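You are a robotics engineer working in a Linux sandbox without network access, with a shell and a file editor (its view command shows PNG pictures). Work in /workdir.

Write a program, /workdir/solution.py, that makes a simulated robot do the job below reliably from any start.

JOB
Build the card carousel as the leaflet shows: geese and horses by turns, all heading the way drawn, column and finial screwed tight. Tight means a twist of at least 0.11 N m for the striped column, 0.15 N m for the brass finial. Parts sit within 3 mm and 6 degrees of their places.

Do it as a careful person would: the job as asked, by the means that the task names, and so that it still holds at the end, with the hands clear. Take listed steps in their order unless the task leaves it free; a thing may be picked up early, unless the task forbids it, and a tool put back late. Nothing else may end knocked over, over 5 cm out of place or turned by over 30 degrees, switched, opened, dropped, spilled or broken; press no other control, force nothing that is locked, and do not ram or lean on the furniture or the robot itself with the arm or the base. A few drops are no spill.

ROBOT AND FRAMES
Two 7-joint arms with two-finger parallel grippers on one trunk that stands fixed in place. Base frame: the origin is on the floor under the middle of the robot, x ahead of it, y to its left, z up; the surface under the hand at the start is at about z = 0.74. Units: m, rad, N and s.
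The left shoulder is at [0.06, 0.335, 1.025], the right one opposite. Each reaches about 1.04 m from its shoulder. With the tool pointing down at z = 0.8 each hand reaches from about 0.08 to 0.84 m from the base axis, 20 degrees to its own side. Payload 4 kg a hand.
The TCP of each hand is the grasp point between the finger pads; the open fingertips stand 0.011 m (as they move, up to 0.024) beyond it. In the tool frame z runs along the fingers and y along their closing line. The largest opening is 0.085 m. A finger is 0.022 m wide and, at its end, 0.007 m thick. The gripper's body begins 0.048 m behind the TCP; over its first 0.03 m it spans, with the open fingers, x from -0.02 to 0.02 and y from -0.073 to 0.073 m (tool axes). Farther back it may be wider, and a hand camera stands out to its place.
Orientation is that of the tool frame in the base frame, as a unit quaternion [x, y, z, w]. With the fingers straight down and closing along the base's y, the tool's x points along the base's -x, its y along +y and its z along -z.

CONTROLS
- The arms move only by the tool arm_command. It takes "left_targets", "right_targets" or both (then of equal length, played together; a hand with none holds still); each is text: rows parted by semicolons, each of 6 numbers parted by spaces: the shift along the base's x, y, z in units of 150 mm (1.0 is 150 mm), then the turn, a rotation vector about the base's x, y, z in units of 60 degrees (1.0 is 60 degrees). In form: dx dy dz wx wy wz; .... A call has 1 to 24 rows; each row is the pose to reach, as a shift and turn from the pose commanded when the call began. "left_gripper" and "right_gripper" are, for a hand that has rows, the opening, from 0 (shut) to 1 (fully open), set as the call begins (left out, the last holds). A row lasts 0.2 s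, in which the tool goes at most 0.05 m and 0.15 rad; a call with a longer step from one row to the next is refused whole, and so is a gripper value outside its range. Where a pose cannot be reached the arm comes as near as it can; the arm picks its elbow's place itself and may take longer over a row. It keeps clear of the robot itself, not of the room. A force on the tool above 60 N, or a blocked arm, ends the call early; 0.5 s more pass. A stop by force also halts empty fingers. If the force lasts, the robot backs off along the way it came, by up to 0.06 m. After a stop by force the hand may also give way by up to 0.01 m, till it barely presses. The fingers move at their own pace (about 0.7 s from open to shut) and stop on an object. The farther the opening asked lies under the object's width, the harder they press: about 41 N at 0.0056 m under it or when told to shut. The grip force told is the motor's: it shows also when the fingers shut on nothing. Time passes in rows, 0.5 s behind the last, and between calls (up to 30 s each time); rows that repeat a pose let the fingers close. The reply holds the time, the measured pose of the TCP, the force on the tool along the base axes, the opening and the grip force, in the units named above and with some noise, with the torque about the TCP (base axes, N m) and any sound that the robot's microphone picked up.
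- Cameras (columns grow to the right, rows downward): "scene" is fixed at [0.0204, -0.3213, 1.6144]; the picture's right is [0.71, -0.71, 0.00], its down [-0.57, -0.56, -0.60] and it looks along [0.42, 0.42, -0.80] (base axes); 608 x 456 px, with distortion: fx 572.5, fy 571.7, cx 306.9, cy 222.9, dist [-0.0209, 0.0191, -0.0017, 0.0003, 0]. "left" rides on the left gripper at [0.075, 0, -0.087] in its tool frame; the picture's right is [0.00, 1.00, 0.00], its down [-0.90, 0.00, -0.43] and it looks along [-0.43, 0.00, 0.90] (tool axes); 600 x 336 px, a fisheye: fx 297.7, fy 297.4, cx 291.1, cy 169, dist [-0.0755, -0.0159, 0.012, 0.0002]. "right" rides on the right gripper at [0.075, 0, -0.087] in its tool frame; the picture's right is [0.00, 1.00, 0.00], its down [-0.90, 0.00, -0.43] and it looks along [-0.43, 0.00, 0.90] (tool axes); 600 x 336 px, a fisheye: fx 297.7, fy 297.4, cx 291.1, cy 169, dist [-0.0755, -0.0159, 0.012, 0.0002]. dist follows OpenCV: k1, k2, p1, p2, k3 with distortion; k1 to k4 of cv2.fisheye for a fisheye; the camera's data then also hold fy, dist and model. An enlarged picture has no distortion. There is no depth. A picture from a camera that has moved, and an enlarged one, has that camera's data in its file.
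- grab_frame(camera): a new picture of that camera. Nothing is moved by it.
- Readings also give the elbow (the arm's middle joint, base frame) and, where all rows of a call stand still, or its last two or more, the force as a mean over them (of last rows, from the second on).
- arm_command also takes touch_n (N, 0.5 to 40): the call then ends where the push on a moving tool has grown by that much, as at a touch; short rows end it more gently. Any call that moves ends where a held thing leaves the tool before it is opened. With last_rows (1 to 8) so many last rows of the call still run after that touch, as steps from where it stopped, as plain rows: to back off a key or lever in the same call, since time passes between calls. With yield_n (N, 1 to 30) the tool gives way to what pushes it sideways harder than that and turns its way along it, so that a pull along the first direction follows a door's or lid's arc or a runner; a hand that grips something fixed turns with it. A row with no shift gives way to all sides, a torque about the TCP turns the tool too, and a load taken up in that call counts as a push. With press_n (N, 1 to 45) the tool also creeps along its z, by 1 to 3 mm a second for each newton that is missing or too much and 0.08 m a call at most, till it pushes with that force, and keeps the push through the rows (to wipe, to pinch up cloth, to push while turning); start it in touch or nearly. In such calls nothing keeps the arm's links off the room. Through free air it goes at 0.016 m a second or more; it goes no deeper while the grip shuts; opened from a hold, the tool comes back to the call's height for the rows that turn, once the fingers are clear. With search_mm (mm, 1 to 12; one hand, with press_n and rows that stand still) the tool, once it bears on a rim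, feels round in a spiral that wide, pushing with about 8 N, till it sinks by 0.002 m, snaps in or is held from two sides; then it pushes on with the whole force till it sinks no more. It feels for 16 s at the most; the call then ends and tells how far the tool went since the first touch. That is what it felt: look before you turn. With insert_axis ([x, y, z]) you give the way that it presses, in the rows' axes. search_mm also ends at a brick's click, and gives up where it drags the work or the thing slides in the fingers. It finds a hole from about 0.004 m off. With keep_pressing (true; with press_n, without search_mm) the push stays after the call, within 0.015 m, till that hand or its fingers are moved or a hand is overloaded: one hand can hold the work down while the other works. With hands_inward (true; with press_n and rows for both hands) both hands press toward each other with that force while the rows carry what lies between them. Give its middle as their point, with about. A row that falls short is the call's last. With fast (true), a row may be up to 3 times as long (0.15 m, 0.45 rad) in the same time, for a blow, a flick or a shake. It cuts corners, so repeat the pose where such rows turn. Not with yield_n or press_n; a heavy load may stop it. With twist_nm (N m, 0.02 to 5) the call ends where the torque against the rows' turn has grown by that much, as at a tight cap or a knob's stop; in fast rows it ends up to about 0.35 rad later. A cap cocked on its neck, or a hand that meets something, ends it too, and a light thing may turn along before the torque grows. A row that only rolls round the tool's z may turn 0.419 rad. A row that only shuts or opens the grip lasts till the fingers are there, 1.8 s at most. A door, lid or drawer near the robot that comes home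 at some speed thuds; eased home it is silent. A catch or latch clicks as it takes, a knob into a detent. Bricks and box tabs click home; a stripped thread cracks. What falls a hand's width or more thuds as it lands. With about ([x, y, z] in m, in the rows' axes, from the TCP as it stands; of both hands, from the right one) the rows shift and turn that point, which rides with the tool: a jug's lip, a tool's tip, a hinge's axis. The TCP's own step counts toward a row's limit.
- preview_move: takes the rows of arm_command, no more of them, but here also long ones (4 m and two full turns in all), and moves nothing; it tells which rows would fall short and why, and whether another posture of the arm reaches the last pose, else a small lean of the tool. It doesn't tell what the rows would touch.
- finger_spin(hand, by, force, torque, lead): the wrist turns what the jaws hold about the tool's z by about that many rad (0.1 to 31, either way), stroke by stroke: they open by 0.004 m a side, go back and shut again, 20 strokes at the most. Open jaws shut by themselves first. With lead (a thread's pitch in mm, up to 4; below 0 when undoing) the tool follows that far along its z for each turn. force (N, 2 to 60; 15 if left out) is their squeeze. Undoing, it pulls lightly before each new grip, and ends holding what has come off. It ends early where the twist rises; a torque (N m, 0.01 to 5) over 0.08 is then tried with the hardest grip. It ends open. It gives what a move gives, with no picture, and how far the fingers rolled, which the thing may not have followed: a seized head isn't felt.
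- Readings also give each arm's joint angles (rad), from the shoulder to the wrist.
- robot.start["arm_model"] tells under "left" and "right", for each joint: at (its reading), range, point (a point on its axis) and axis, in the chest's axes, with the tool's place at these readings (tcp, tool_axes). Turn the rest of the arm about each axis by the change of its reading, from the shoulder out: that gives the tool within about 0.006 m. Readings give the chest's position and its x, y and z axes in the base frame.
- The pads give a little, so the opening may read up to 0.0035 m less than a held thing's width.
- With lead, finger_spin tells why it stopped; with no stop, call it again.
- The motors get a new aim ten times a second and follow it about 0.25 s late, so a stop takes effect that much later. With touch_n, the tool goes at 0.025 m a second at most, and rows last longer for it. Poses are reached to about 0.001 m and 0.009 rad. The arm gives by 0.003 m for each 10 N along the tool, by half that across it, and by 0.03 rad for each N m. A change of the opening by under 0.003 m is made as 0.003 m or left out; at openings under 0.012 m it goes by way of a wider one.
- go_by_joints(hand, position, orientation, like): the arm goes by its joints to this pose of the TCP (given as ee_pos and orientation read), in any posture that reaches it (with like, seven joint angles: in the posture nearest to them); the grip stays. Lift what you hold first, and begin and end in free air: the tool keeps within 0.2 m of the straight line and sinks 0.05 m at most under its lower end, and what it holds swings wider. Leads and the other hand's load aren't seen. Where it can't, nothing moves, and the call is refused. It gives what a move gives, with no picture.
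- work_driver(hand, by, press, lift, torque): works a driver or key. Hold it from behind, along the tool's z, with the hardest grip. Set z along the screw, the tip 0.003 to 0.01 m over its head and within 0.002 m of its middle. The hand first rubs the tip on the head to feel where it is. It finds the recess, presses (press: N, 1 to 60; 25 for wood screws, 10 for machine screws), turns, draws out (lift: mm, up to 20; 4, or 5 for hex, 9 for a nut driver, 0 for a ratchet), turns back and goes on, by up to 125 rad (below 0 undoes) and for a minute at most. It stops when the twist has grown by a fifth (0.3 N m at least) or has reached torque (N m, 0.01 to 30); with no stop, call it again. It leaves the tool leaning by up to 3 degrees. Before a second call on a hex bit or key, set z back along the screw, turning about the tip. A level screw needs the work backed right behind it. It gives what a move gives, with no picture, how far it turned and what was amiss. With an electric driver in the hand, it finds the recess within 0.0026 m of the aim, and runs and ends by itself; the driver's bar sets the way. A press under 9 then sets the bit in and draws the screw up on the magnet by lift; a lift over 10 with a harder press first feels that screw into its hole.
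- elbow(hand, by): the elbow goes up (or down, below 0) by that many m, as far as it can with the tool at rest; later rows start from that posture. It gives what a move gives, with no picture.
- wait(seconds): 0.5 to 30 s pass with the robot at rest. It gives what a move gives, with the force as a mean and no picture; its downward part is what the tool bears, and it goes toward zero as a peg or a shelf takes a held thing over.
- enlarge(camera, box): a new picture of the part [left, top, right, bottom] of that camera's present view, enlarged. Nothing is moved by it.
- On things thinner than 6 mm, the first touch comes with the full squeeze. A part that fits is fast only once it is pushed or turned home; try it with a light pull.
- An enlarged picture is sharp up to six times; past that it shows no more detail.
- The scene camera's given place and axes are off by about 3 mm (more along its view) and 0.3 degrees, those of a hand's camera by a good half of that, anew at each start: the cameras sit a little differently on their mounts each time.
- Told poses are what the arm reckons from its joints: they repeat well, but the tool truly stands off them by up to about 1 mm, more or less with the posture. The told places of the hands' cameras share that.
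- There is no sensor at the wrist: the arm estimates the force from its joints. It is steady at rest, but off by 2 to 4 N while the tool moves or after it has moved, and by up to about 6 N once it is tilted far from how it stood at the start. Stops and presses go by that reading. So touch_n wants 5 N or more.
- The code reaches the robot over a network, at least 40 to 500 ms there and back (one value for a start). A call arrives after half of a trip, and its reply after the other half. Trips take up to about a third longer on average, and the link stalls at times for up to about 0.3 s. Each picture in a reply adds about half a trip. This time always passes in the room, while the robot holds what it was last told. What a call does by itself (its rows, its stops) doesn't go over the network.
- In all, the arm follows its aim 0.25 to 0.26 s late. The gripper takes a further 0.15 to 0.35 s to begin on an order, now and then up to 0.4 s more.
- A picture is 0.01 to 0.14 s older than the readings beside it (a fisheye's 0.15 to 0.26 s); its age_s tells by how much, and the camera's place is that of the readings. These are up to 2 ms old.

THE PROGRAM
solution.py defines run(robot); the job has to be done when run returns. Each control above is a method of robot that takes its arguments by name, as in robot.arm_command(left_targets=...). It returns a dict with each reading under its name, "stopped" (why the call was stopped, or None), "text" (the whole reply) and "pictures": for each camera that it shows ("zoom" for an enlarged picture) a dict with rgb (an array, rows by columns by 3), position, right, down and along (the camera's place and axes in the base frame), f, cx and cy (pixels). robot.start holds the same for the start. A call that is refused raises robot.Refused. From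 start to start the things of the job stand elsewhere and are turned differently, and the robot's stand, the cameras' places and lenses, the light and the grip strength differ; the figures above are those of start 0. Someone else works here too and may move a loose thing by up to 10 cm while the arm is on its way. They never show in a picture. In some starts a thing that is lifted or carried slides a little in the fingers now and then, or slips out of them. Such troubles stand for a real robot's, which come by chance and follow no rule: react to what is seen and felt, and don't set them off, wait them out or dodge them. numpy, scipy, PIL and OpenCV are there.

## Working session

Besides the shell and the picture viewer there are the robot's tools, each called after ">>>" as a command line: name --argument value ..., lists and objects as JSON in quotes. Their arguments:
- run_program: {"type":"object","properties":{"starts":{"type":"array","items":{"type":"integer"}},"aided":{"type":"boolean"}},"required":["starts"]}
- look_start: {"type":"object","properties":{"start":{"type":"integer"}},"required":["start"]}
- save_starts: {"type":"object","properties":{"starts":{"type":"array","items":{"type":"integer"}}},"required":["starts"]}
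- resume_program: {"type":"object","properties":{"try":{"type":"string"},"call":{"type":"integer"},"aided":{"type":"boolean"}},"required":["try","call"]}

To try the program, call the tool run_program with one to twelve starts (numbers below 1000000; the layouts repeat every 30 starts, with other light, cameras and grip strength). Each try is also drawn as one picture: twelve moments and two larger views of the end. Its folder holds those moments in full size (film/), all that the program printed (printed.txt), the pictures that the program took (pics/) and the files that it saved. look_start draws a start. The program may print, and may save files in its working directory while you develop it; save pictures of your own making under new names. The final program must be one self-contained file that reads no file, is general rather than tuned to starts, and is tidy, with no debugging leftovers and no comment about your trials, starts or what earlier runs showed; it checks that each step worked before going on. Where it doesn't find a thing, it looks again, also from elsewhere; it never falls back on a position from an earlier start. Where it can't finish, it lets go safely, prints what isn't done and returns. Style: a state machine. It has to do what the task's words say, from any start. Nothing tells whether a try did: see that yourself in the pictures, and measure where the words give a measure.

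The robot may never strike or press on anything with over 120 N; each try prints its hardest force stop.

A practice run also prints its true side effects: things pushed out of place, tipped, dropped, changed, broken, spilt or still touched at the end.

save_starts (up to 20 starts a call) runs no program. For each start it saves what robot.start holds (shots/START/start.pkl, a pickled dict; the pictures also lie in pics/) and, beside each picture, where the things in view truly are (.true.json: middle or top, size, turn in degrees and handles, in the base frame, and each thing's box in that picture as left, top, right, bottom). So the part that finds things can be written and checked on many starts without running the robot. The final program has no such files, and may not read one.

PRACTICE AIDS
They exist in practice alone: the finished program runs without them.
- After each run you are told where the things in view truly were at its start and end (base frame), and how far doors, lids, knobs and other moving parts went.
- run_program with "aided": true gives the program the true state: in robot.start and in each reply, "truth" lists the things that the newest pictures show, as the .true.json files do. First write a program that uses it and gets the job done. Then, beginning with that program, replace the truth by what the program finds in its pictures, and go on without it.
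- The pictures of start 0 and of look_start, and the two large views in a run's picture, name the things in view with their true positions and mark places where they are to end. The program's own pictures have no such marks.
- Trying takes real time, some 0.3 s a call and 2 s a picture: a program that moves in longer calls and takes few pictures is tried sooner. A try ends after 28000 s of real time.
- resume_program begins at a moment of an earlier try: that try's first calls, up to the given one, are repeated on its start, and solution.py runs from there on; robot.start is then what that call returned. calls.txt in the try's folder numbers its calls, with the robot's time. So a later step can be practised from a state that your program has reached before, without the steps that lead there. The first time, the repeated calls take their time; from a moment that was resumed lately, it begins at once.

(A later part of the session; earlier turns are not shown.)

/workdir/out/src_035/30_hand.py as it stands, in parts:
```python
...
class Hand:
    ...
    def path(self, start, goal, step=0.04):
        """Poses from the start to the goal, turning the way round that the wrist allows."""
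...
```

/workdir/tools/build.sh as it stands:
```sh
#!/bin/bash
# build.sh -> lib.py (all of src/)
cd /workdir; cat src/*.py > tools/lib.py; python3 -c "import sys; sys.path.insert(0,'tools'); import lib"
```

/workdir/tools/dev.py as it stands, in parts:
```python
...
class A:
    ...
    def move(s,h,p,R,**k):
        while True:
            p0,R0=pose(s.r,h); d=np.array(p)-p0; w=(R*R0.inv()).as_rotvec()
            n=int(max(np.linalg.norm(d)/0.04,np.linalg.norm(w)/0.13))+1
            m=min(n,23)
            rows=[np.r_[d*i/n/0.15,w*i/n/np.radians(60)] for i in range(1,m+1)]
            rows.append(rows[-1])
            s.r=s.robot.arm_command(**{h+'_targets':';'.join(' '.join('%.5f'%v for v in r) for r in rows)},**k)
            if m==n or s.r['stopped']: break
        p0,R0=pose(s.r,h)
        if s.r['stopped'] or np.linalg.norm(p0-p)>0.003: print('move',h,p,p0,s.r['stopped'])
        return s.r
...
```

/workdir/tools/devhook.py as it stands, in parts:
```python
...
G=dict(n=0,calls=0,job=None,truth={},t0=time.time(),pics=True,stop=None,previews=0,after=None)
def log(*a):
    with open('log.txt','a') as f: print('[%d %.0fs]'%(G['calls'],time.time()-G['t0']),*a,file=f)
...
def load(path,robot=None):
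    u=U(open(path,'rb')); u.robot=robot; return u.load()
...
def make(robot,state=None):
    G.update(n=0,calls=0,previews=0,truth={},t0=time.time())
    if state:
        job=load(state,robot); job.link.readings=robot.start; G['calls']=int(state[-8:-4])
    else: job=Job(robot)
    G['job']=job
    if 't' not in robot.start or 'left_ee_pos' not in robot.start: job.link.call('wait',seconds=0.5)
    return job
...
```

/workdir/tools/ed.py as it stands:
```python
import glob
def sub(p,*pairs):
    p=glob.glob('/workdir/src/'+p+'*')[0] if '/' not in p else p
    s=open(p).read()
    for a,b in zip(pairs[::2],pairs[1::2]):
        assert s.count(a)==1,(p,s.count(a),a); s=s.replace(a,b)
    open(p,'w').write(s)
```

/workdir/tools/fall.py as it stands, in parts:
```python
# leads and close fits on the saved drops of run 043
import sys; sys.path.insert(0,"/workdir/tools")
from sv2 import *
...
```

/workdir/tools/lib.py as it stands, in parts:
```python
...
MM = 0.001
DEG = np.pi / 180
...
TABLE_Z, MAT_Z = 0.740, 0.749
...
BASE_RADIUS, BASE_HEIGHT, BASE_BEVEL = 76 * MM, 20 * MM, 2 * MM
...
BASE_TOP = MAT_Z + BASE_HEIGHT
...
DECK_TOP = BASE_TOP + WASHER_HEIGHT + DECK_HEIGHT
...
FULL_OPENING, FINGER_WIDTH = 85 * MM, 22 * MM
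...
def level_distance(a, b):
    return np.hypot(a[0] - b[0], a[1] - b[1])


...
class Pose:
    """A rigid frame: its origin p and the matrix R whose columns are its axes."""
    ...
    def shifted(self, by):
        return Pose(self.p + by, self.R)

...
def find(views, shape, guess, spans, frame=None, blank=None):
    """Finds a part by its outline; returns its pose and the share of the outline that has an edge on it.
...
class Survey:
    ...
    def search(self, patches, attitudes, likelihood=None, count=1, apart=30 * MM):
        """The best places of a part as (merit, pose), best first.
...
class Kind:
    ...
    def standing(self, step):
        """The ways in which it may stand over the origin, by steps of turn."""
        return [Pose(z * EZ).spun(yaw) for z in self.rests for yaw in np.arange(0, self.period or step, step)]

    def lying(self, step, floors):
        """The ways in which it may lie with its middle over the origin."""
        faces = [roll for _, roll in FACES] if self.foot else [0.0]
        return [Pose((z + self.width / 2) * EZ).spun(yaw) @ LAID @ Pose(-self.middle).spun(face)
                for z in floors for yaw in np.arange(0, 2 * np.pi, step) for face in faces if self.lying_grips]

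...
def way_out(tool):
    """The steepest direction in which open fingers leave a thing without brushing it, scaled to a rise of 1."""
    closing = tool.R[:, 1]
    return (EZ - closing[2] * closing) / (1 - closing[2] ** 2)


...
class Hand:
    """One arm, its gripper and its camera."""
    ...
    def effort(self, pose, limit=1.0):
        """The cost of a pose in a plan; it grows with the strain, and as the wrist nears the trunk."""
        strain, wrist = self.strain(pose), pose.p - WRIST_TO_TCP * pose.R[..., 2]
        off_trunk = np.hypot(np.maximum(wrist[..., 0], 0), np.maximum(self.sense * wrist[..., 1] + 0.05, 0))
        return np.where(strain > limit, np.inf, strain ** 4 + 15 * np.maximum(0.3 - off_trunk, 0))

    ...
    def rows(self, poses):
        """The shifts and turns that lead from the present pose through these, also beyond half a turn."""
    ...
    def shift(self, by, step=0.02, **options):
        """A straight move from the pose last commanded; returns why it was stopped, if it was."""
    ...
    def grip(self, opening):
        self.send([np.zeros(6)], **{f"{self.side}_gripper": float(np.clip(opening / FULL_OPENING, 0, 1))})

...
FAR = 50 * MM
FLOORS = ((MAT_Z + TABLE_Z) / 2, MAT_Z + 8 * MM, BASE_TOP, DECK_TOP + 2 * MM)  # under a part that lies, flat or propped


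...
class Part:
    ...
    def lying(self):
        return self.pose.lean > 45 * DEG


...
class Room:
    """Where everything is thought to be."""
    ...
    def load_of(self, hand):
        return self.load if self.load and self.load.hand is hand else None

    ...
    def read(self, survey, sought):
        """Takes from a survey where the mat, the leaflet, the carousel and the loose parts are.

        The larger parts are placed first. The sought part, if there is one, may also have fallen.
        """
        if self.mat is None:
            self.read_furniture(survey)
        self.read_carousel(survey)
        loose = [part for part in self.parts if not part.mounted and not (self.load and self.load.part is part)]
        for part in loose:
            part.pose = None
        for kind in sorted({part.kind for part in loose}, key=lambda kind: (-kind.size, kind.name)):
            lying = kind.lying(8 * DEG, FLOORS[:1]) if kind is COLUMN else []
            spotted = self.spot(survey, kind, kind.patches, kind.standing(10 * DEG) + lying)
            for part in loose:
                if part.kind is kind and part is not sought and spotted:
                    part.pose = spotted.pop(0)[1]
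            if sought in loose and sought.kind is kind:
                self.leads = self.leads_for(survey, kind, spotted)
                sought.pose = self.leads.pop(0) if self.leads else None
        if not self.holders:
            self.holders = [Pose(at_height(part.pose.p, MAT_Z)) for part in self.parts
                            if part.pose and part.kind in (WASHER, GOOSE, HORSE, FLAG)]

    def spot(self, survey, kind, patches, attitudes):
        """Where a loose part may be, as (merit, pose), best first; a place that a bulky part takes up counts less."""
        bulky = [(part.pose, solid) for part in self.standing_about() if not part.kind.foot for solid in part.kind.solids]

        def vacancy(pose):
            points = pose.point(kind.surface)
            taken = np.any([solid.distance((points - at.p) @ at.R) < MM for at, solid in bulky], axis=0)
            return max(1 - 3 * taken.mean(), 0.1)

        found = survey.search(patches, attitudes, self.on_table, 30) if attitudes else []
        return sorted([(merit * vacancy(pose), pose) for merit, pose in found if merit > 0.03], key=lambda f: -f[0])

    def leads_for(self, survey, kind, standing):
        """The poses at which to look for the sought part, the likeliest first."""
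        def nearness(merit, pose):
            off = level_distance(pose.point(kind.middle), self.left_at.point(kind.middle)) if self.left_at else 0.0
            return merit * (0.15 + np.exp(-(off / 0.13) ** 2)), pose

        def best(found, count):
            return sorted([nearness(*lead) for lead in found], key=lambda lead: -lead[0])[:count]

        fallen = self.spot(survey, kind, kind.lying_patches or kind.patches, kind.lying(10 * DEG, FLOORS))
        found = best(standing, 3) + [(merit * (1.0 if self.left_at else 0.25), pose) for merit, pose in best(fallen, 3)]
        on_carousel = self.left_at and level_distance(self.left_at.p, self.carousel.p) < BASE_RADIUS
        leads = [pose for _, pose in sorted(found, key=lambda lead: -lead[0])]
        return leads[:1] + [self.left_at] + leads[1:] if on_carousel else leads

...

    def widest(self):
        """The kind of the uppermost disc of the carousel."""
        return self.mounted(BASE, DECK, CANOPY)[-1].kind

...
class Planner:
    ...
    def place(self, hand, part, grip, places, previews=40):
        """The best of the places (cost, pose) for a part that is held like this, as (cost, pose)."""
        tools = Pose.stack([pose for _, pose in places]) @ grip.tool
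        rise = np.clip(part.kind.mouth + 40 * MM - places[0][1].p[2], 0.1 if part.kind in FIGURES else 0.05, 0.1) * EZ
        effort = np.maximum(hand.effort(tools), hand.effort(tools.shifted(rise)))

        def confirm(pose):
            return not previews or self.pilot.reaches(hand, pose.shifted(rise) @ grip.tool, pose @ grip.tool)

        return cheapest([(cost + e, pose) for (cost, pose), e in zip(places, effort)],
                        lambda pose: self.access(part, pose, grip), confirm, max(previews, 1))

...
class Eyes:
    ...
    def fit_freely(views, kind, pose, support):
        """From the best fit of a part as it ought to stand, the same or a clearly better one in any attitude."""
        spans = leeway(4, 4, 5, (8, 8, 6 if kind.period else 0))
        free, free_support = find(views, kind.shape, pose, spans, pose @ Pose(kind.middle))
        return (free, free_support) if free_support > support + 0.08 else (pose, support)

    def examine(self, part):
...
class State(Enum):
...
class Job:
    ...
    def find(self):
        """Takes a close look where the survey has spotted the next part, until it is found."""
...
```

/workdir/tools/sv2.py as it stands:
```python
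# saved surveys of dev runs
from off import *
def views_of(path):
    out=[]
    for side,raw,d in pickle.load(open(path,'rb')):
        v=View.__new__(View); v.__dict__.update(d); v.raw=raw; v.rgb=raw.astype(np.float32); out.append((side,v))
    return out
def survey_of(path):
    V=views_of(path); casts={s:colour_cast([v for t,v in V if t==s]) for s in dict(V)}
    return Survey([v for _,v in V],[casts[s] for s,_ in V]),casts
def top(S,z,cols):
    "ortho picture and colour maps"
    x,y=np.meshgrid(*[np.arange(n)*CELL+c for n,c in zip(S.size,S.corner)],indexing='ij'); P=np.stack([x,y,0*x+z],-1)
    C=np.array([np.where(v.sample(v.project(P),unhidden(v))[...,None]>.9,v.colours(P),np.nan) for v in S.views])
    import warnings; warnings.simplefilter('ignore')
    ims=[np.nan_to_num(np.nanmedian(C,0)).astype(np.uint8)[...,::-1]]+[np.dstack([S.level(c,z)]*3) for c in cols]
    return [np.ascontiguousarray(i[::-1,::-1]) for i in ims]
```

```bash
cd /workdir && cat > /tmp/e.py <<'E'
import sys; sys.path.insert(0,'/workdir/tools')
from ed import sub
sub('45_eyes','''        free, free_support = find(views, kind.shape, pose, spans, pose @ Pose(kind.middle))
        return (free, free_support) if free_support > support + 0.08 else (pose, support)
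''','''        while True:
            free, free_support = find(views, kind.shape, pose, spans, pose @ Pose(kind.middle))
            if free_support < support + 0.08:
                return pose, support
            pose, support = free, free_support
''')
sub('35_room','''FLOORS = ((MAT_Z + TABLE_Z) / 2, MAT_Z + 8 * MM, BASE_TOP, DECK_TOP + 2 * MM)  # under a part that lies, flat or propped
''','''LOW_FLOORS, HIGH_FLOORS = ((MAT_Z + TABLE_Z) / 2, MAT_Z + 8 * MM), (BASE_TOP, DECK_TOP + 2 * MM)  # under a part that lies
''',
'''kind.lying(8 * DEG, FLOORS[:1])''','''kind.lying(8 * DEG, LOW_FLOORS[:1])''',
'''kind.standing(10 * DEG) + lying)''','''kind.standing(10 * DEG) + lying, self.on_table)''',
'''def spot(self, survey, kind, patches, attitudes):''','''def spot(self, survey, kind, patches, attitudes, region):''',
'''survey.search(patches, attitudes, self.on_table, 30)''','''survey.search(patches, attitudes, region, 30)''',
'''        fallen = self.spot(survey, kind, kind.lying_patches or kind.patches, kind.lying(10 * DEG, FLOORS))
''','''        fallen = [lead for floors, region in ((LOW_FLOORS, self.on_table), (HIGH_FLOORS, self.on_carousel))
                  for lead in self.spot(survey, kind, kind.lying_patches or kind.patches, kind.lying(10 * DEG, floors), region)]
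''',
'''        on_carousel = self.left_at and level_distance(self.left_at.p, self.carousel.p) < BASE_RADIUS
''','',
'''leads[1:] if on_carousel else leads''','''leads[1:] if self.left_at and self.on_carousel(self.left_at.p) else leads''',
'''    def widest(self):''','''    def on_carousel(self, points):
        return np.linalg.norm((points - self.carousel.p)[..., :2], axis=-1) < BASE_RADIUS + 20 * MM

    def widest(self):''')
sub('40_plan','''        effort = np.maximum(hand.effort(tools), hand.effort(tools.shifted(rise)))

        def confirm(pose):''','''        effort = np.maximum(hand.effort(tools), hand.effort(tools.shifted(rise)))
        if part.kind.foot:
            effort[tools.R[:, 2, 2] > -np.cos(50 * DEG)] = np.inf  # the camera would be too low to see the seat

        def confirm(pose):''')
E
python3 /tmp/e.py
cat > tools/sol.sh <<'E'
#!/bin/bash
# sol.sh ["RUN/state.pkl ..."] [stop expr] [statement on job j]  -> dev stub (the state is chosen by the start's number)
cd /workdir; bash tools/build.sh
cat > solution.py <<F
import sys,os; sys.path.insert(0,'/workdir/tools')
import devhook
from lib import *
def run(robot):
    devhook.G['stop']=lambda j: ${2:-sum(j.troubles.values())>0}
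    start=os.getcwd().split('_start')[-1]
    states=['/workdir/runs/'+s for s in "$1".split() if '_start%s/'%start in s]
    j=devhook.make(robot,states[0] if states else None)
    ${3:-pass}
    j.run()
F
E
cat tools/fall.py | head -50; cat tools/drops.py | head -30; for s in 49 50 51 53; do tail -4 runs/043_start$s/log.txt | cut -c1-220; ls runs/043_start$s/state* | tail -2; done
```

```text
# leads and close fits on the saved drops of run 043
import sys; sys.path.insert(0,"/workdir/tools")
from sv2 import *
ims=[]
for r in range(49,54):
    S,c=survey_of('runs/043_start%d/viewsD.pkl'%r)
    for f in sorted(glob.glob('runs/043_start%d/fallen_*.pkl'%r)):
        V,t=pickle.load(open(f,'rb')); k=KINDS[t['name'].split()[-1]]
        if t['tilt']<45 or (len(sys.argv)>1 and k.name not in sys.argv[1:]): continue
        V=[thaw(v) for v in V]; room=Room()
        for p in room.parts[:4 if r in(49,51,52) else 3]: p.mounted=p.checked=True
        part=room.loose(k)[0]
        if k in FIGURES: room.parts=[p for p in room.parts if p.kind is not k or p is part]
        room.left_at=Pose(np.array(t['centre'])+[.04,.03,.06]); t0=time.time(); room.read(S,part); L=[part.pose]+room.leads
        d=[level_distance(p.point(k.middle),t['centre']) for p in L]; n=next((i for i,p in enumerate(L) if d[i]<.025 and (p.lean>.8 or k is FINIAL)),None)
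        s='%s %s rank %s (%.0fs)'%(r,f[25:-4],n,time.time()-t0); t0=time.time()
        if n is not None:
            fits=[]
            for g,sp in k.guesses(L[n]):
                fits.append(find(V,k.shape,g,sp,g@Pose(k.middle)))
                if fits[-1][1]>WELL_SEEN: break
            p,su=max(fits,key=lambda x:x[1]); p,su=Eyes.fit_freely(V,k,p,su)
            s+=' '+' '.join('%.2f'%x[1] for x in fits)+' -> %.2f d%s tilt %.0f/%d %.0fs'%(su,((np.array(t['centre'])-p.point(k.middle))*1000).round(),p.lean/DEG,t['tilt'],time.time()-t0)
            ims.append(overlay(V[0],k.shape,p))
        print(s,flush=True)
sheet(ims,7,228)
# drops several parts, then saves a survey and close views of each
import devhook
from devhook import *
def run(robot):
    G['stop']=lambda j: j.step>=4 or sum(j.troubles.values())>3
    j=make(robot); j.run(); room=j.room; rnd=np.random.default_rng(int(room.carousel.p[0]*1e6))
    todo=room.loose(GOOSE)[:2]+room.loose(HORSE)[:2]+room.loose(FLAG)+room.loose(FINIAL)
    for k,part in enumerate(todo):
        try:
            j.part=part; j.eyes.examine(part); j.pick(); load=room.load; c=room.carousel.p
            seat=j.planner.place(load.hand,part,load.grip,room.seats(part.kind))[1]
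            share=[1,.3,.6,.05,rnd.uniform(.3,1),rnd.uniform(.2,.6)][k]
            p=load.source.p+share*(seat.p-load.source.p); p[2]=max(p[2]+.03,.81) if share==1 else .88+.05*rnd.random()+(.06 if part.kind is FLAG else 0)
            j.pilot.travel(load.hand,Pose(p,(seat if share>.5 else load.source).R).spun(rnd.normal()*.2*(share<1))@load.grip.tool)
            load.hand.send([[.004*i*rnd.choice([1]),0,0,0,0,0] for i in range(1,4)] if share<1 else [np.zeros(6)],**{load.hand.side+'_gripper':load.grip.opening/FULL_OPENING})
            room.load=None; part.pose=None; log('DROP',part.kind.name,p*1000); load.hand.shift(.08*EZ)
        except Trouble as t: log('!!',t); j.recover(); room.load=None
    j.part=None; j.eyes.overlook()
    pickle.dump([(h.side,v.raw,{k:x for k,x in v.__dict__.items() if k not in('rgb','raw')}) for h,v in j.eyes.views],open('viewsD.pkl','wb'))
    T=list({(t['name'],tuple(t['centre'])):t for L in G['truth'].values() for c,t in L if c>G['calls']-18}.values()); pickle.dump(T,open('truthD.pkl','wb'))
    j.eyes.views=[]; rd=j.link.readings; j.link.readings=None; dump(j,'state_%04d.pkl'%(G['calls']+G['previews'])); j.link.readings=rd; log('DROPPED at',G['calls']+G['previews'])
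    for n,t in enumerate(T):
        kind=KINDS.get(t['name'].split()[-1])
        if kind in(GOOSE,HORSE,FLAG,FINIAL) and t['tilt']>8:
            log('   fallen',t); part=Part(WASHER,Pose(t['centre']))
            try: pickle.dump(([freeze(v) for v in j.eyes.from_two_sides(part,kind.size)],t),open('fallen_%d_%s.pkl'%(n,kind.name),'wb'))
            except Trouble as e: log('!!',e)
[381 1104s]    fallen {'name': 'carousel goose', 'centre': [0.597, -0.253, 0.76], 'size': [0.046, 0.003, 0.102], 'yaw': 91.0, 'tilt': 78, 'foot_top_z': [0.748, 0.772]}
[388 1117s]    fallen {'name': 'carousel horse', 'centre': [0.531, -0.318, 0.756], 'size': [0.046, 0.003, 0.102], 'yaw': -87.0, 'tilt': 97, 'foot_top_z': [0.749, 0.764]}
[392 1122s]    fallen {'name': 'carousel horse', 'centre': [0.625, -0.221, 0.762], 'size': [0.046, 0.003, 0.102], 'yaw': -178.0, 'tilt': 98, 'foot_top_z': [0.749, 0.775]}
[397 1135s]    fallen {'name': 'brass finial', 'centre': [0.522, -0.137, 0.76], 'size': [0.024, 0.024, 0.027], 'yaw': 92.0, 'tilt': 111, 'foot_top_z': [0.74, 0.781]}
runs/043_start49/state_0407.pkl
runs/043_start49/state_0585.pkl
[347 877s]    fallen {'name': 'carousel horse', 'centre': [0.531, -0.177, 0.757], 'size': [0.046, 0.003, 0.102], 'yaw': -70.0, 'tilt': 88, 'foot_top_z': [0.748, 0.766]}
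[351 886s]    fallen {'name': 'carousel horse', 'centre': [0.533, -0.048, 0.767], 'size': [0.046, 0.003, 0.102], 'yaw': -50.0, 'tilt': 79, 'foot_top_z': [0.737, 0.797]}
[358 900s]    fallen {'name': 'pennant flag', 'centre': [0.493, -0.069, 0.759], 'size': [0.028, 0.005, 0.057], 'yaw': 130.0, 'tilt': 95, 'foot_top_z': [0.748, 0.771]}
[363 910s]    fallen {'name': 'brass finial', 'centre': [0.363, 0.003, 0.761], 'size': [0.024, 0.024, 0.027], 'yaw': 38.0, 'tilt': 90, 'foot_top_z': [0.747, 0.775]}
runs/043_start50/state_0363.pkl
runs/043_start50/state_0589.pkl
[513 1355s]       r {} p [ 429.6 -221.   967.6] F [ 0.7 -0.2  0.9] Tz -0.03 w 85.2 g 0  ['stops so far: 2, the hardest at 85 N'] 
[514 1359s]       r {} p [ 429.4 -219.7  966.8] F [ 0.8 -0.2  0.9] Tz 0.08 w 85.2 g 0  ['stops so far: 2, the hardest at 85 N'] 
[515 1361s]       r {} p [ 429.4 -218.9  967. ] F [0.4 0.  0.3] Tz -0.23 w 85.2 g 0  ['stops so far: 2, the hardest at 85 N'] 
[516 1363s]       r {} p [ 428.9 -219.9  846.6] F [ 0.6 -0.7  0.2] Tz 0.00 w 85.2 g 0  ['stops so far: 2, the hardest at 85 N'] 
runs/043_start51/state_0540.pkl
runs/043_start51/state_0748.pkl
[364 934s]    fallen {'name': 'carousel horse', 'centre': [0.533, -0.157, 0.758], 'size': [0.046, 0.003, 0.102], 'yaw': 45.0, 'tilt': 81, 'foot_top_z': [0.749, 0.768]}
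[369 946s]    fallen {'name': 'carousel horse', 'centre': [0.44, -0.349, 0.757], 'size': [0.046, 0.003, 0.102], 'yaw': -62.0, 'tilt': 97, 'foot_top_z': [0.748, 0.766]}
[375 957s]    fallen {'name': 'pennant flag', 'centre': [0.406, -0.148, 0.751], 'size': [0.028, 0.005, 0.057], 'yaw': -174.0, 'tilt': 90, 'foot_top_z': [0.747, 0.754]}
[380 970s]    fallen {'name': 'brass finial', 'centre': [0.41, -0.066, 0.76], 'size': [0.024, 0.024, 0.027], 'yaw': -60.0, 'tilt': 112, 'foot_top_z': [0.74, 0.78]}
runs/043_start53/state_0378.pkl
runs/043_start53/state_0608.pkl
```

```bash
cd /workdir && bash tools/sol.sh "043_start49/state_0585.pkl 043_start50/state_0589.pkl 043_start53/state_0608.pkl" "sum(j.troubles.values())>4 or j.step>=6" "j.state=State.SURVEY; j.room.left_at=None" && cat solution.py && python3 -c "import sys; sys.path.insert(0,'tools'); import lib"
```

```text
import sys,os; sys.path.insert(0,'/workdir/tools')
import devhook
from lib import *
def run(robot):
    devhook.G['stop']=lambda j: sum(j.troubles.values())>4 or j.step>=6
    start=os.getcwd().split('_start')[-1]
    states=['/workdir/runs/'+s for s in "043_start49/state_0585.pkl 043_start50/state_0589.pkl 043_start53/state_0608.pkl".split() if '_start%s/'%start in s]
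    j=devhook.make(robot,states[0] if states else None)
    j.state=State.SURVEY; j.room.left_at=None
    j.run()
```

>>> resume_program --try "043_start49" --call 585 --aided true

```text
start 49: the program ran to its end; ended at 1372 s after 392 calls; force stops 0; side effects: none; picture: runs/045_start49/film.png
truly, at the start (base frame, m): carousel base middle [0.603, -0.098, 0.78], turned -89.0 degrees; plastic washer middle [0.435, 0.033, 0.759], turned -89.0 degrees; carousel deck middle [0.407, 0.179, 0.762], turned 137.0 degrees; carousel goose middle [0.582, -0.253, 0.801], turned -89.0 degrees; carousel horse middle [0.584, -0.329, 0.801], turned -89.0 degrees; carousel goose middle [0.666, -0.401, 0.801], turned -89.0 degrees; carousel horse middle [0.662, -0.252, 0.801], turned -89.0 degrees; carousel goose middle [0.664, -0.326, 0.801], turned -89.0 degrees; carousel horse middle [0.586, -0.404, 0.801], turned -89.0 degrees; striped canopy middle [0.66, 0.193, 0.773], turned 12.0 degrees; pennant flag middle [0.475, -0.354, 0.777], turned -89.0 degrees; striped column middle [0.64, 0.038, 0.814], turned -89.0 degrees; brass finial middle [0.492, -0.219, 0.762], turned -76.0 degrees; carousel project board middle [0.548, -0.099, 0.751], turned -89.0 degrees
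truly, at the end (base frame, m): carousel base middle [0.603, -0.099, 0.78], turned -102.0 degrees; carousel deck middle [0.603, -0.098, 0.786], turned -170.0 degrees; carousel goose middle [0.564, -0.132, 0.824], turned -50.0 degrees; carousel horse middle [0.531, -0.318, 0.756], turned -87.0 degrees; carousel goose middle [0.594, -0.047, 0.824], turned -170.0 degrees; carousel horse middle [0.625, -0.229, 0.75], turned -179.0 degrees; carousel goose middle [0.652, -0.116, 0.824], turned 70.0 degrees; carousel horse middle [0.586, -0.404, 0.801], turned -89.0 degrees; striped canopy middle [0.66, 0.193, 0.773], turned 12.0 degrees; pennant flag middle [0.474, -0.354, 0.777], turned -89.0 degrees; striped column middle [0.603, -0.099, 0.865], turned 154.0 degrees; brass finial middle [0.522, -0.137, 0.76], turned 92.0 degrees; scalloped mount middle [0.724, -0.665, 0.799], turned -90.0 degrees; tree layer middle [0.676, -0.665, 0.799], turned -90.0 degrees; grass layer middle [0.775, -0.665, 0.799], turned -90.0 degrees; sky layer middle [0.82, -0.665, 0.799], turned -90.0 degrees
FIND: the goose is not in sight
FIND: the goose is not in sight
FIND: the goose is not in sight
FIND: the goose is not in sight
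```

```bash
cd /workdir; cat > tools/br.sh <<'E'
#!/bin/bash
# br.sh run [from-call] [width]: brief log
grep -v "^$" /workdir/runs/$1*/log.txt | grep -v "preview \(<\|go\|reaches\|confirm\)\|glance foot\|_fit_freely\| mat \[\| truth \[" | awk -F'[][ ]' -v n=${2:-0} '$2>=n' | awk '/_examine/{c++; last=$0; next} {if(c){print last" (x"c")"; c=0} print}' | sed -e 's/  */ /g; s/\[ /[/g; s/stopped in row/STOP row/; s/_gripper//; s/\([0-9]\.[0-9][0-9][0-9]\)[0-9]*/\1/g; s/ [0-9]*s\]/]/' | cut -c1-${3:-170}
E
bash tools/br.sh 045 | head -150
```

```text
[585] == SURVEY goose 4 t=759 previews 0
[603] TRUTH [([0.564, -0.132, 0.824], -50.0, 0), ([0.597, -0.253, 0.76], 91.0, 78), ([0.652, -0.116, 0.824], 70.0, 0)]
[603] == FIND goose 4 t=781 previews 18
[609] f001_goose_examine sup 0.74 p [584.9 -403.4 750.4] loc [0.5 0. 0. ] rot [0. 0. 20.8] TRUE d[12. 150. -41.] tilt 78 yaw 91.0 (est lean 0.0 yaw -89) (x1)
[609] !! TROUBLE the goose is not in sight
[609] == RECOVER goose 4 t=801 previews 22
[610] == SURVEY goose 4 t=806 previews 22
[629] TRUTH [([0.564, -0.132, 0.824], -50.0, 0), ([0.597, -0.253, 0.76], 91.0, 78), ([0.652, -0.116, 0.824], 70.0, 0)]
[629] == FIND goose 4 t=834 previews 40
[658] f025_goose_examine sup 0.81 p [645.7 -251.5 749.4] loc [-0.5 9.1 3.9] rot [11.9 -1. -0.3] TRUE d[1. -1. 0.] tilt 78 yaw 91.0 (est lean 78.1 yaw 89) (x19)
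[658] == PICK goose 4 t=953 previews 62
[659] plan 0.47 w7 o15 left z [0.68, 0.02, -0.73] x [0.73, 0.01, 0.68]
[660] l {'left': 0.176} p [379.4 559.8 1049.8] F [0. -1.1 2. ] Tz -0.10 w 15.2 g 0 
[663] f027_goose_last_look sup 0.66 p [648.1 -250.6 749.4] loc [0.9 -0.5 -2.4] rot [0. -0.3 0.1] TRUE d[-2. -1. 0.] tilt 78 yaw 91.0 (est lean 78.1 yaw 89)
[665] l {'touch_n': 10} p [548.2 -253.5 790.4] F [-2.5 -3.4 2. ] Tz 0.18 w 15.2 g 0 
[666] l {'left': 0.0} p [548.3 -253.4 790.5] F [-2.3 -3.4 2.1] Tz 0.18 w 6.9 g 43 
[667] == MOUNT goose 4 t=976 previews 66
[671] f028_goose_locate_carousel sup 0.60 p [603.2 -97.6 773. ] loc [-2.6 0.2 0. ] rot [0. 0. -0.1] 
[673] f029_goose_measure_mouth sup 1.00 p [594.6 -46.3 783. ] loc [-0. -0. 0.] rot [0. 0. 0.] 
[674] f030_goose_measure_load sup 0.92 p [595.1 -44.9 809.9] loc [-0.4 -0.5 1.3] rot [0. 0.2 0.5] TRUE d[-0. 0. -0.] tilt 0 yaw -170.0 (est lean 0.3 yaw -170)
[676] l {'touch_n': 9} p [591.9 -27.6 895.2] F [0.3 1.8 1.6] Tz 0.08 w 6.9 g 42 
[678] l {'touch_n': 9} p [591.2 -28.3 890.3] F [0.6 1.7 1.7] Tz 0.08 w 6.9 g 42 
[680] l {'touch_n': 6} p [591.1 -28.3 878.8] F [0.1 1.1 3. ] Tz 0.07 w 6.9 g 42 
[681] l {'left': 0.176} p [591.1 -28.3 878.8] F [0. 1. 3.1] Tz 0.09 w 14.7 g 0 
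[682] == CHECK goose 4 t=995 previews 70
[684] f031_goose_locate_carousel sup 0.68 p [603.6 -97.4 773. ] loc [0. -0.4 0. ] rot [0. 0. 0.5] 
[687] f032_goose_inspect sup 0.94 p [594.1 -46.5 773.4] loc [0.4 0.2 0. ] rot [-0.1 -0. -0.2] TRUE d[-0. -0. 0.] tilt 0 yaw -170.0 (est lean 0.1 yaw -170)
[687] == FIND goose 5 t=1001 previews 74
[693] f040_goose_examine sup 0.30 p [650.7 -223.6 768.8] loc [-11.7 -17.4 18.4] rot [-20. 19.8 -26.9] TRUE d[21. 120. 11.] tilt 0 yaw 70.0 (est lean 27.9 yaw -204) (x7)
[693] !! TROUBLE the goose is not in sight
[693] == RECOVER goose 5 t=1020 previews 79
[694] == SURVEY goose 5 t=1033 previews 79
[697] l {'left': 1.0} p [378.8 148.4 1031.9] F [-0.2 1.1 0.7] Tz 0.06 w 84.9 g 0 
[713] TRUTH [([0.564, -0.132, 0.824], -50.0, 0), ([0.594, -0.047, 0.824], -170.0, 0), ([0.652, -0.116, 0.824], 70.0, 0)]
[713] == FIND goose 5 t=1060 previews 97
[745] f067_goose_examine sup 0.73 p [584.6 -403.4 750.4] loc [0.5 -0.3 0. ] rot [0. 0. 20.9] TRUE d[-21. 271. 23.] tilt 0 yaw -50.0 (est lean 0.0 yaw -89) (x21)
[745] !! TROUBLE the goose is not in sight
[745] == RECOVER goose 5 t=1203 previews 123
[746] == SURVEY goose 5 t=1207 previews 123
[765] TRUTH [([0.564, -0.132, 0.824], -50.0, 0), ([0.594, -0.047, 0.824], -170.0, 0), ([0.652, -0.116, 0.824], 70.0, 0)]
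[765] == FIND goose 5 t=1234 previews 141
[800] f095_goose_examine sup 0.14 p [779.1 -560.5 743.4] loc [31. 18.3 -7. ] rot [18.9 -21.2 -33.3] TRUE d[-133. 422. 36.] tilt 0 yaw 70.0 (est lean 28.0 yaw -161) (x22)
[800] !! TROUBLE the goose is not in sight
[800] == RECOVER goose 5 t=1372 previews 177
```

```bash
cd /workdir && ls shots | tr '\n' ' '; ls shots/0 shots/0/pics; ls runs/*/views1.pkl; ls tools; head -c 600 shots/0/pics/*scene*.true.json; df -h /workdir | tail -1; free -m | head -2
```

```text
0 1 10 11 12 13 14 15 16 17 18 19 2 20 21 22 23 24 25 26 27 28 29 3 4 5 6 7 8 9 shots/0:
pics
start.pkl

shots/0/pics:
000_left.json
000_left.png
000_left.true.json
000_right.json
000_right.png
000_right.true.json
000_scene.json
000_scene.png
000_scene.true.json
runs/019_start13/views1.pkl
runs/033_start0/views1.pkl
runs/033_start3/views1.pkl
runs/033_start7/views1.pkl
runs/034_start1/views1.pkl
runs/034_start10/views1.pkl
runs/034_start11/views1.pkl
runs/034_start14/views1.pkl
runs/034_start15/views1.pkl
runs/034_start2/views1.pkl
runs/034_start25/views1.pkl
runs/034_start26/views1.pkl
runs/034_start28/views1.pkl
runs/034_start3/views1.pkl
runs/034_start4/views1.pkl
runs/034_start8/views1.pkl
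runs/035_start43/views1.pkl
runs/035_start44/views1.pkl
runs/035_start45/views1.pkl
runs/035_start46/views1.pkl
runs/035_start47/views1.pkl
runs/035_start48/views1.pkl
runs/037_start43/views1.pkl
runs/037_start45/views1.pkl
runs/037_start48/views1.pkl
runs/038_start43/views1.pkl
runs/038_start44/views1.pkl
runs/038_start45/views1.pkl
runs/038_start48/views1.pkl
runs/043_start49/views1.pkl
runs/043_start50/views1.pkl
runs/043_start51/views1.pkl
runs/043_start52/views1.pkl
runs/043_start53/views1.pkl
__pycache__
br.sh
build.sh
dev.py
devhook.py
drops.py
dry.py
ed.py
fall.py
fit0.py
lg.sh
lib.py
mont.py
off.py
raw.py
refit.py
scr.py
sol.sh
st.sh
sv.py
sv2.py
tab.py
tsv.py
tune.py
warp.py
xf.py
xp.py
{"time_s": 0.0, "things": [{"name": "carousel base", "centre": [0.456, 0.062, 0.78], "size": [0.152, 0.152, 0.063], "yaw": -90.0, "tilt": 0, "foot_top_z": [0.749, 0.812], "box": [284, 212, 369, 289]}, {"name": "plastic washer", "centre": [0.291, 0.197, 0.759], "size": [0.032, 0.032, 0.004], "yaw": -90.0, "tilt": 0, "foot_top_z": [0.757, 0.761], "box": [198, 251, 216, 268]}, {"name": "carousel deck", "centre": [0.277, 0.331, 0.762], "size": [0.14, 0.14, 0.026], "yaw": 176.0, "tilt": 0, "foot_top_z": [0.749, 0.775], "box": [118, 192, 194, 255]}, {"name": "carousel goose", "centre": [0.43, -0.093/dev/vda        252G  7.3G   74G   9% /
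               total        used        free      shared  buff/cache   available
Mem:            3984         313        3624          13         286        3671
```

```bash
cd /workdir && cat > tools/first.py <<'E'
# Room.read on saved first surveys against the truth of the layout
import sys,json; sys.path.insert(0,"/workdir/tools")
from sv2 import *
seen=set()
for f in sorted(glob.glob('runs/*/views1.pkl'),reverse=True):
    s=int(f.split('start')[1].split('/')[0])
    if s in seen or (len(sys.argv)>1 and str(s) not in sys.argv[1:]): continue
    seen.add(s); T=[t for j in glob.glob('shots/%d/pics/*.true.json'%(s%30)) for t in json.load(open(j))['things']]
    t0=time.time()
    try: S,c=survey_of(f); room=Room(); room.read(S,None)
    except Exception as e: print(f,'ERR',e); continue
    out=[]
    for p in room.parts:
        C=[t for t in T if t['name'].endswith(p.kind.name)]
        if not p.pose: out.append(p.kind.name+' none'); continue
        if not C: continue
        d=min(level_distance(t['centre'],p.middle) for t in C)
        if d>.009: out.append('%s %.0f'%(p.kind.name,d*1000))
    print(f[5:-11],'%.0fs'%(time.time()-t0),out,flush=True)
E
python3 tools/first.py
```

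```text
043_start53 3s ['flag 9']
043_start52 4s []
043_start51 4s []
043_start50 4s ['column 18', 'flag 10']
043_start49 3s []
038_start48 3s ['flag 13']
038_start45 3s []
038_start44 4s ['flag 9']
038_start43 4s ['flag 11']
035_start47 3s ['flag 10']
035_start46 3s []
034_start8 3s []
034_start4 4s ['flag 11']
034_start3 4s []
034_start28 3s []
034_start26 4s ['column 20']
034_start25 4s ['flag 9']
034_start2 4s ['flag 9']
034_start15 4s []
034_start14 3s ['flag 9']
034_start11 4s []
034_start10 3s ['flag 11']
034_start1 4s ['flag 10']
033_start7 4s ['flag 10']
033_start0 4s ['horse 18', 'flag 12']
019_start13 4s ['flag 9']
```

```bash
cd /workdir && cat >> tools/devhook.py <<'E'
def inject(plans):
    "opens the fingers once, at a random moment of carrying, in the given steps"
    start=int(os.getcwd().split('_start')[-1]); rnd=np.random.default_rng(start); todo={k:rnd.integers(0,4) for k in plans.get(start,[])}; send0=Hand.send
    def send(s,rows,**o):
        j=G['job']; load=j.room.load_of(s)
        if load and not o and len(rows)>2 and j.state in(State.MOUNT,State.RELAY) and j.step in todo and sys._getframe(1).f_code.co_name=='follow':
            todo[j.step]-=1
            if todo[j.step]<0:
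                del todo[j.step]; k=int(rnd.integers(1,len(rows))); send0(s,rows[:k]); log('DROP',load.part.kind.name,load.pose().p*1000)
                more=[np.append(r[:3]-rows[k-1][:3],np.zeros(3)) for r in rows[k:k+3]]
                send0(s,more,**{s.side+'_gripper':load.grip.opening/FULL_OPENING}); s.shift(.02*way_out(s.pose)); s.grip(0)
                return 'the held thing left the tool (injected)'
        return send0(s,rows,**o)
    Hand.send=send
E
bash tools/sol.sh "" "sum(j.troubles.values())>11" "devhook.inject({54:[0,4,10],55:[1,7,11],56:[2,8,9],57:[3,5,11],58:[6,9,10],59:[0,1,2,8]})"
```

```text
(no output)
```

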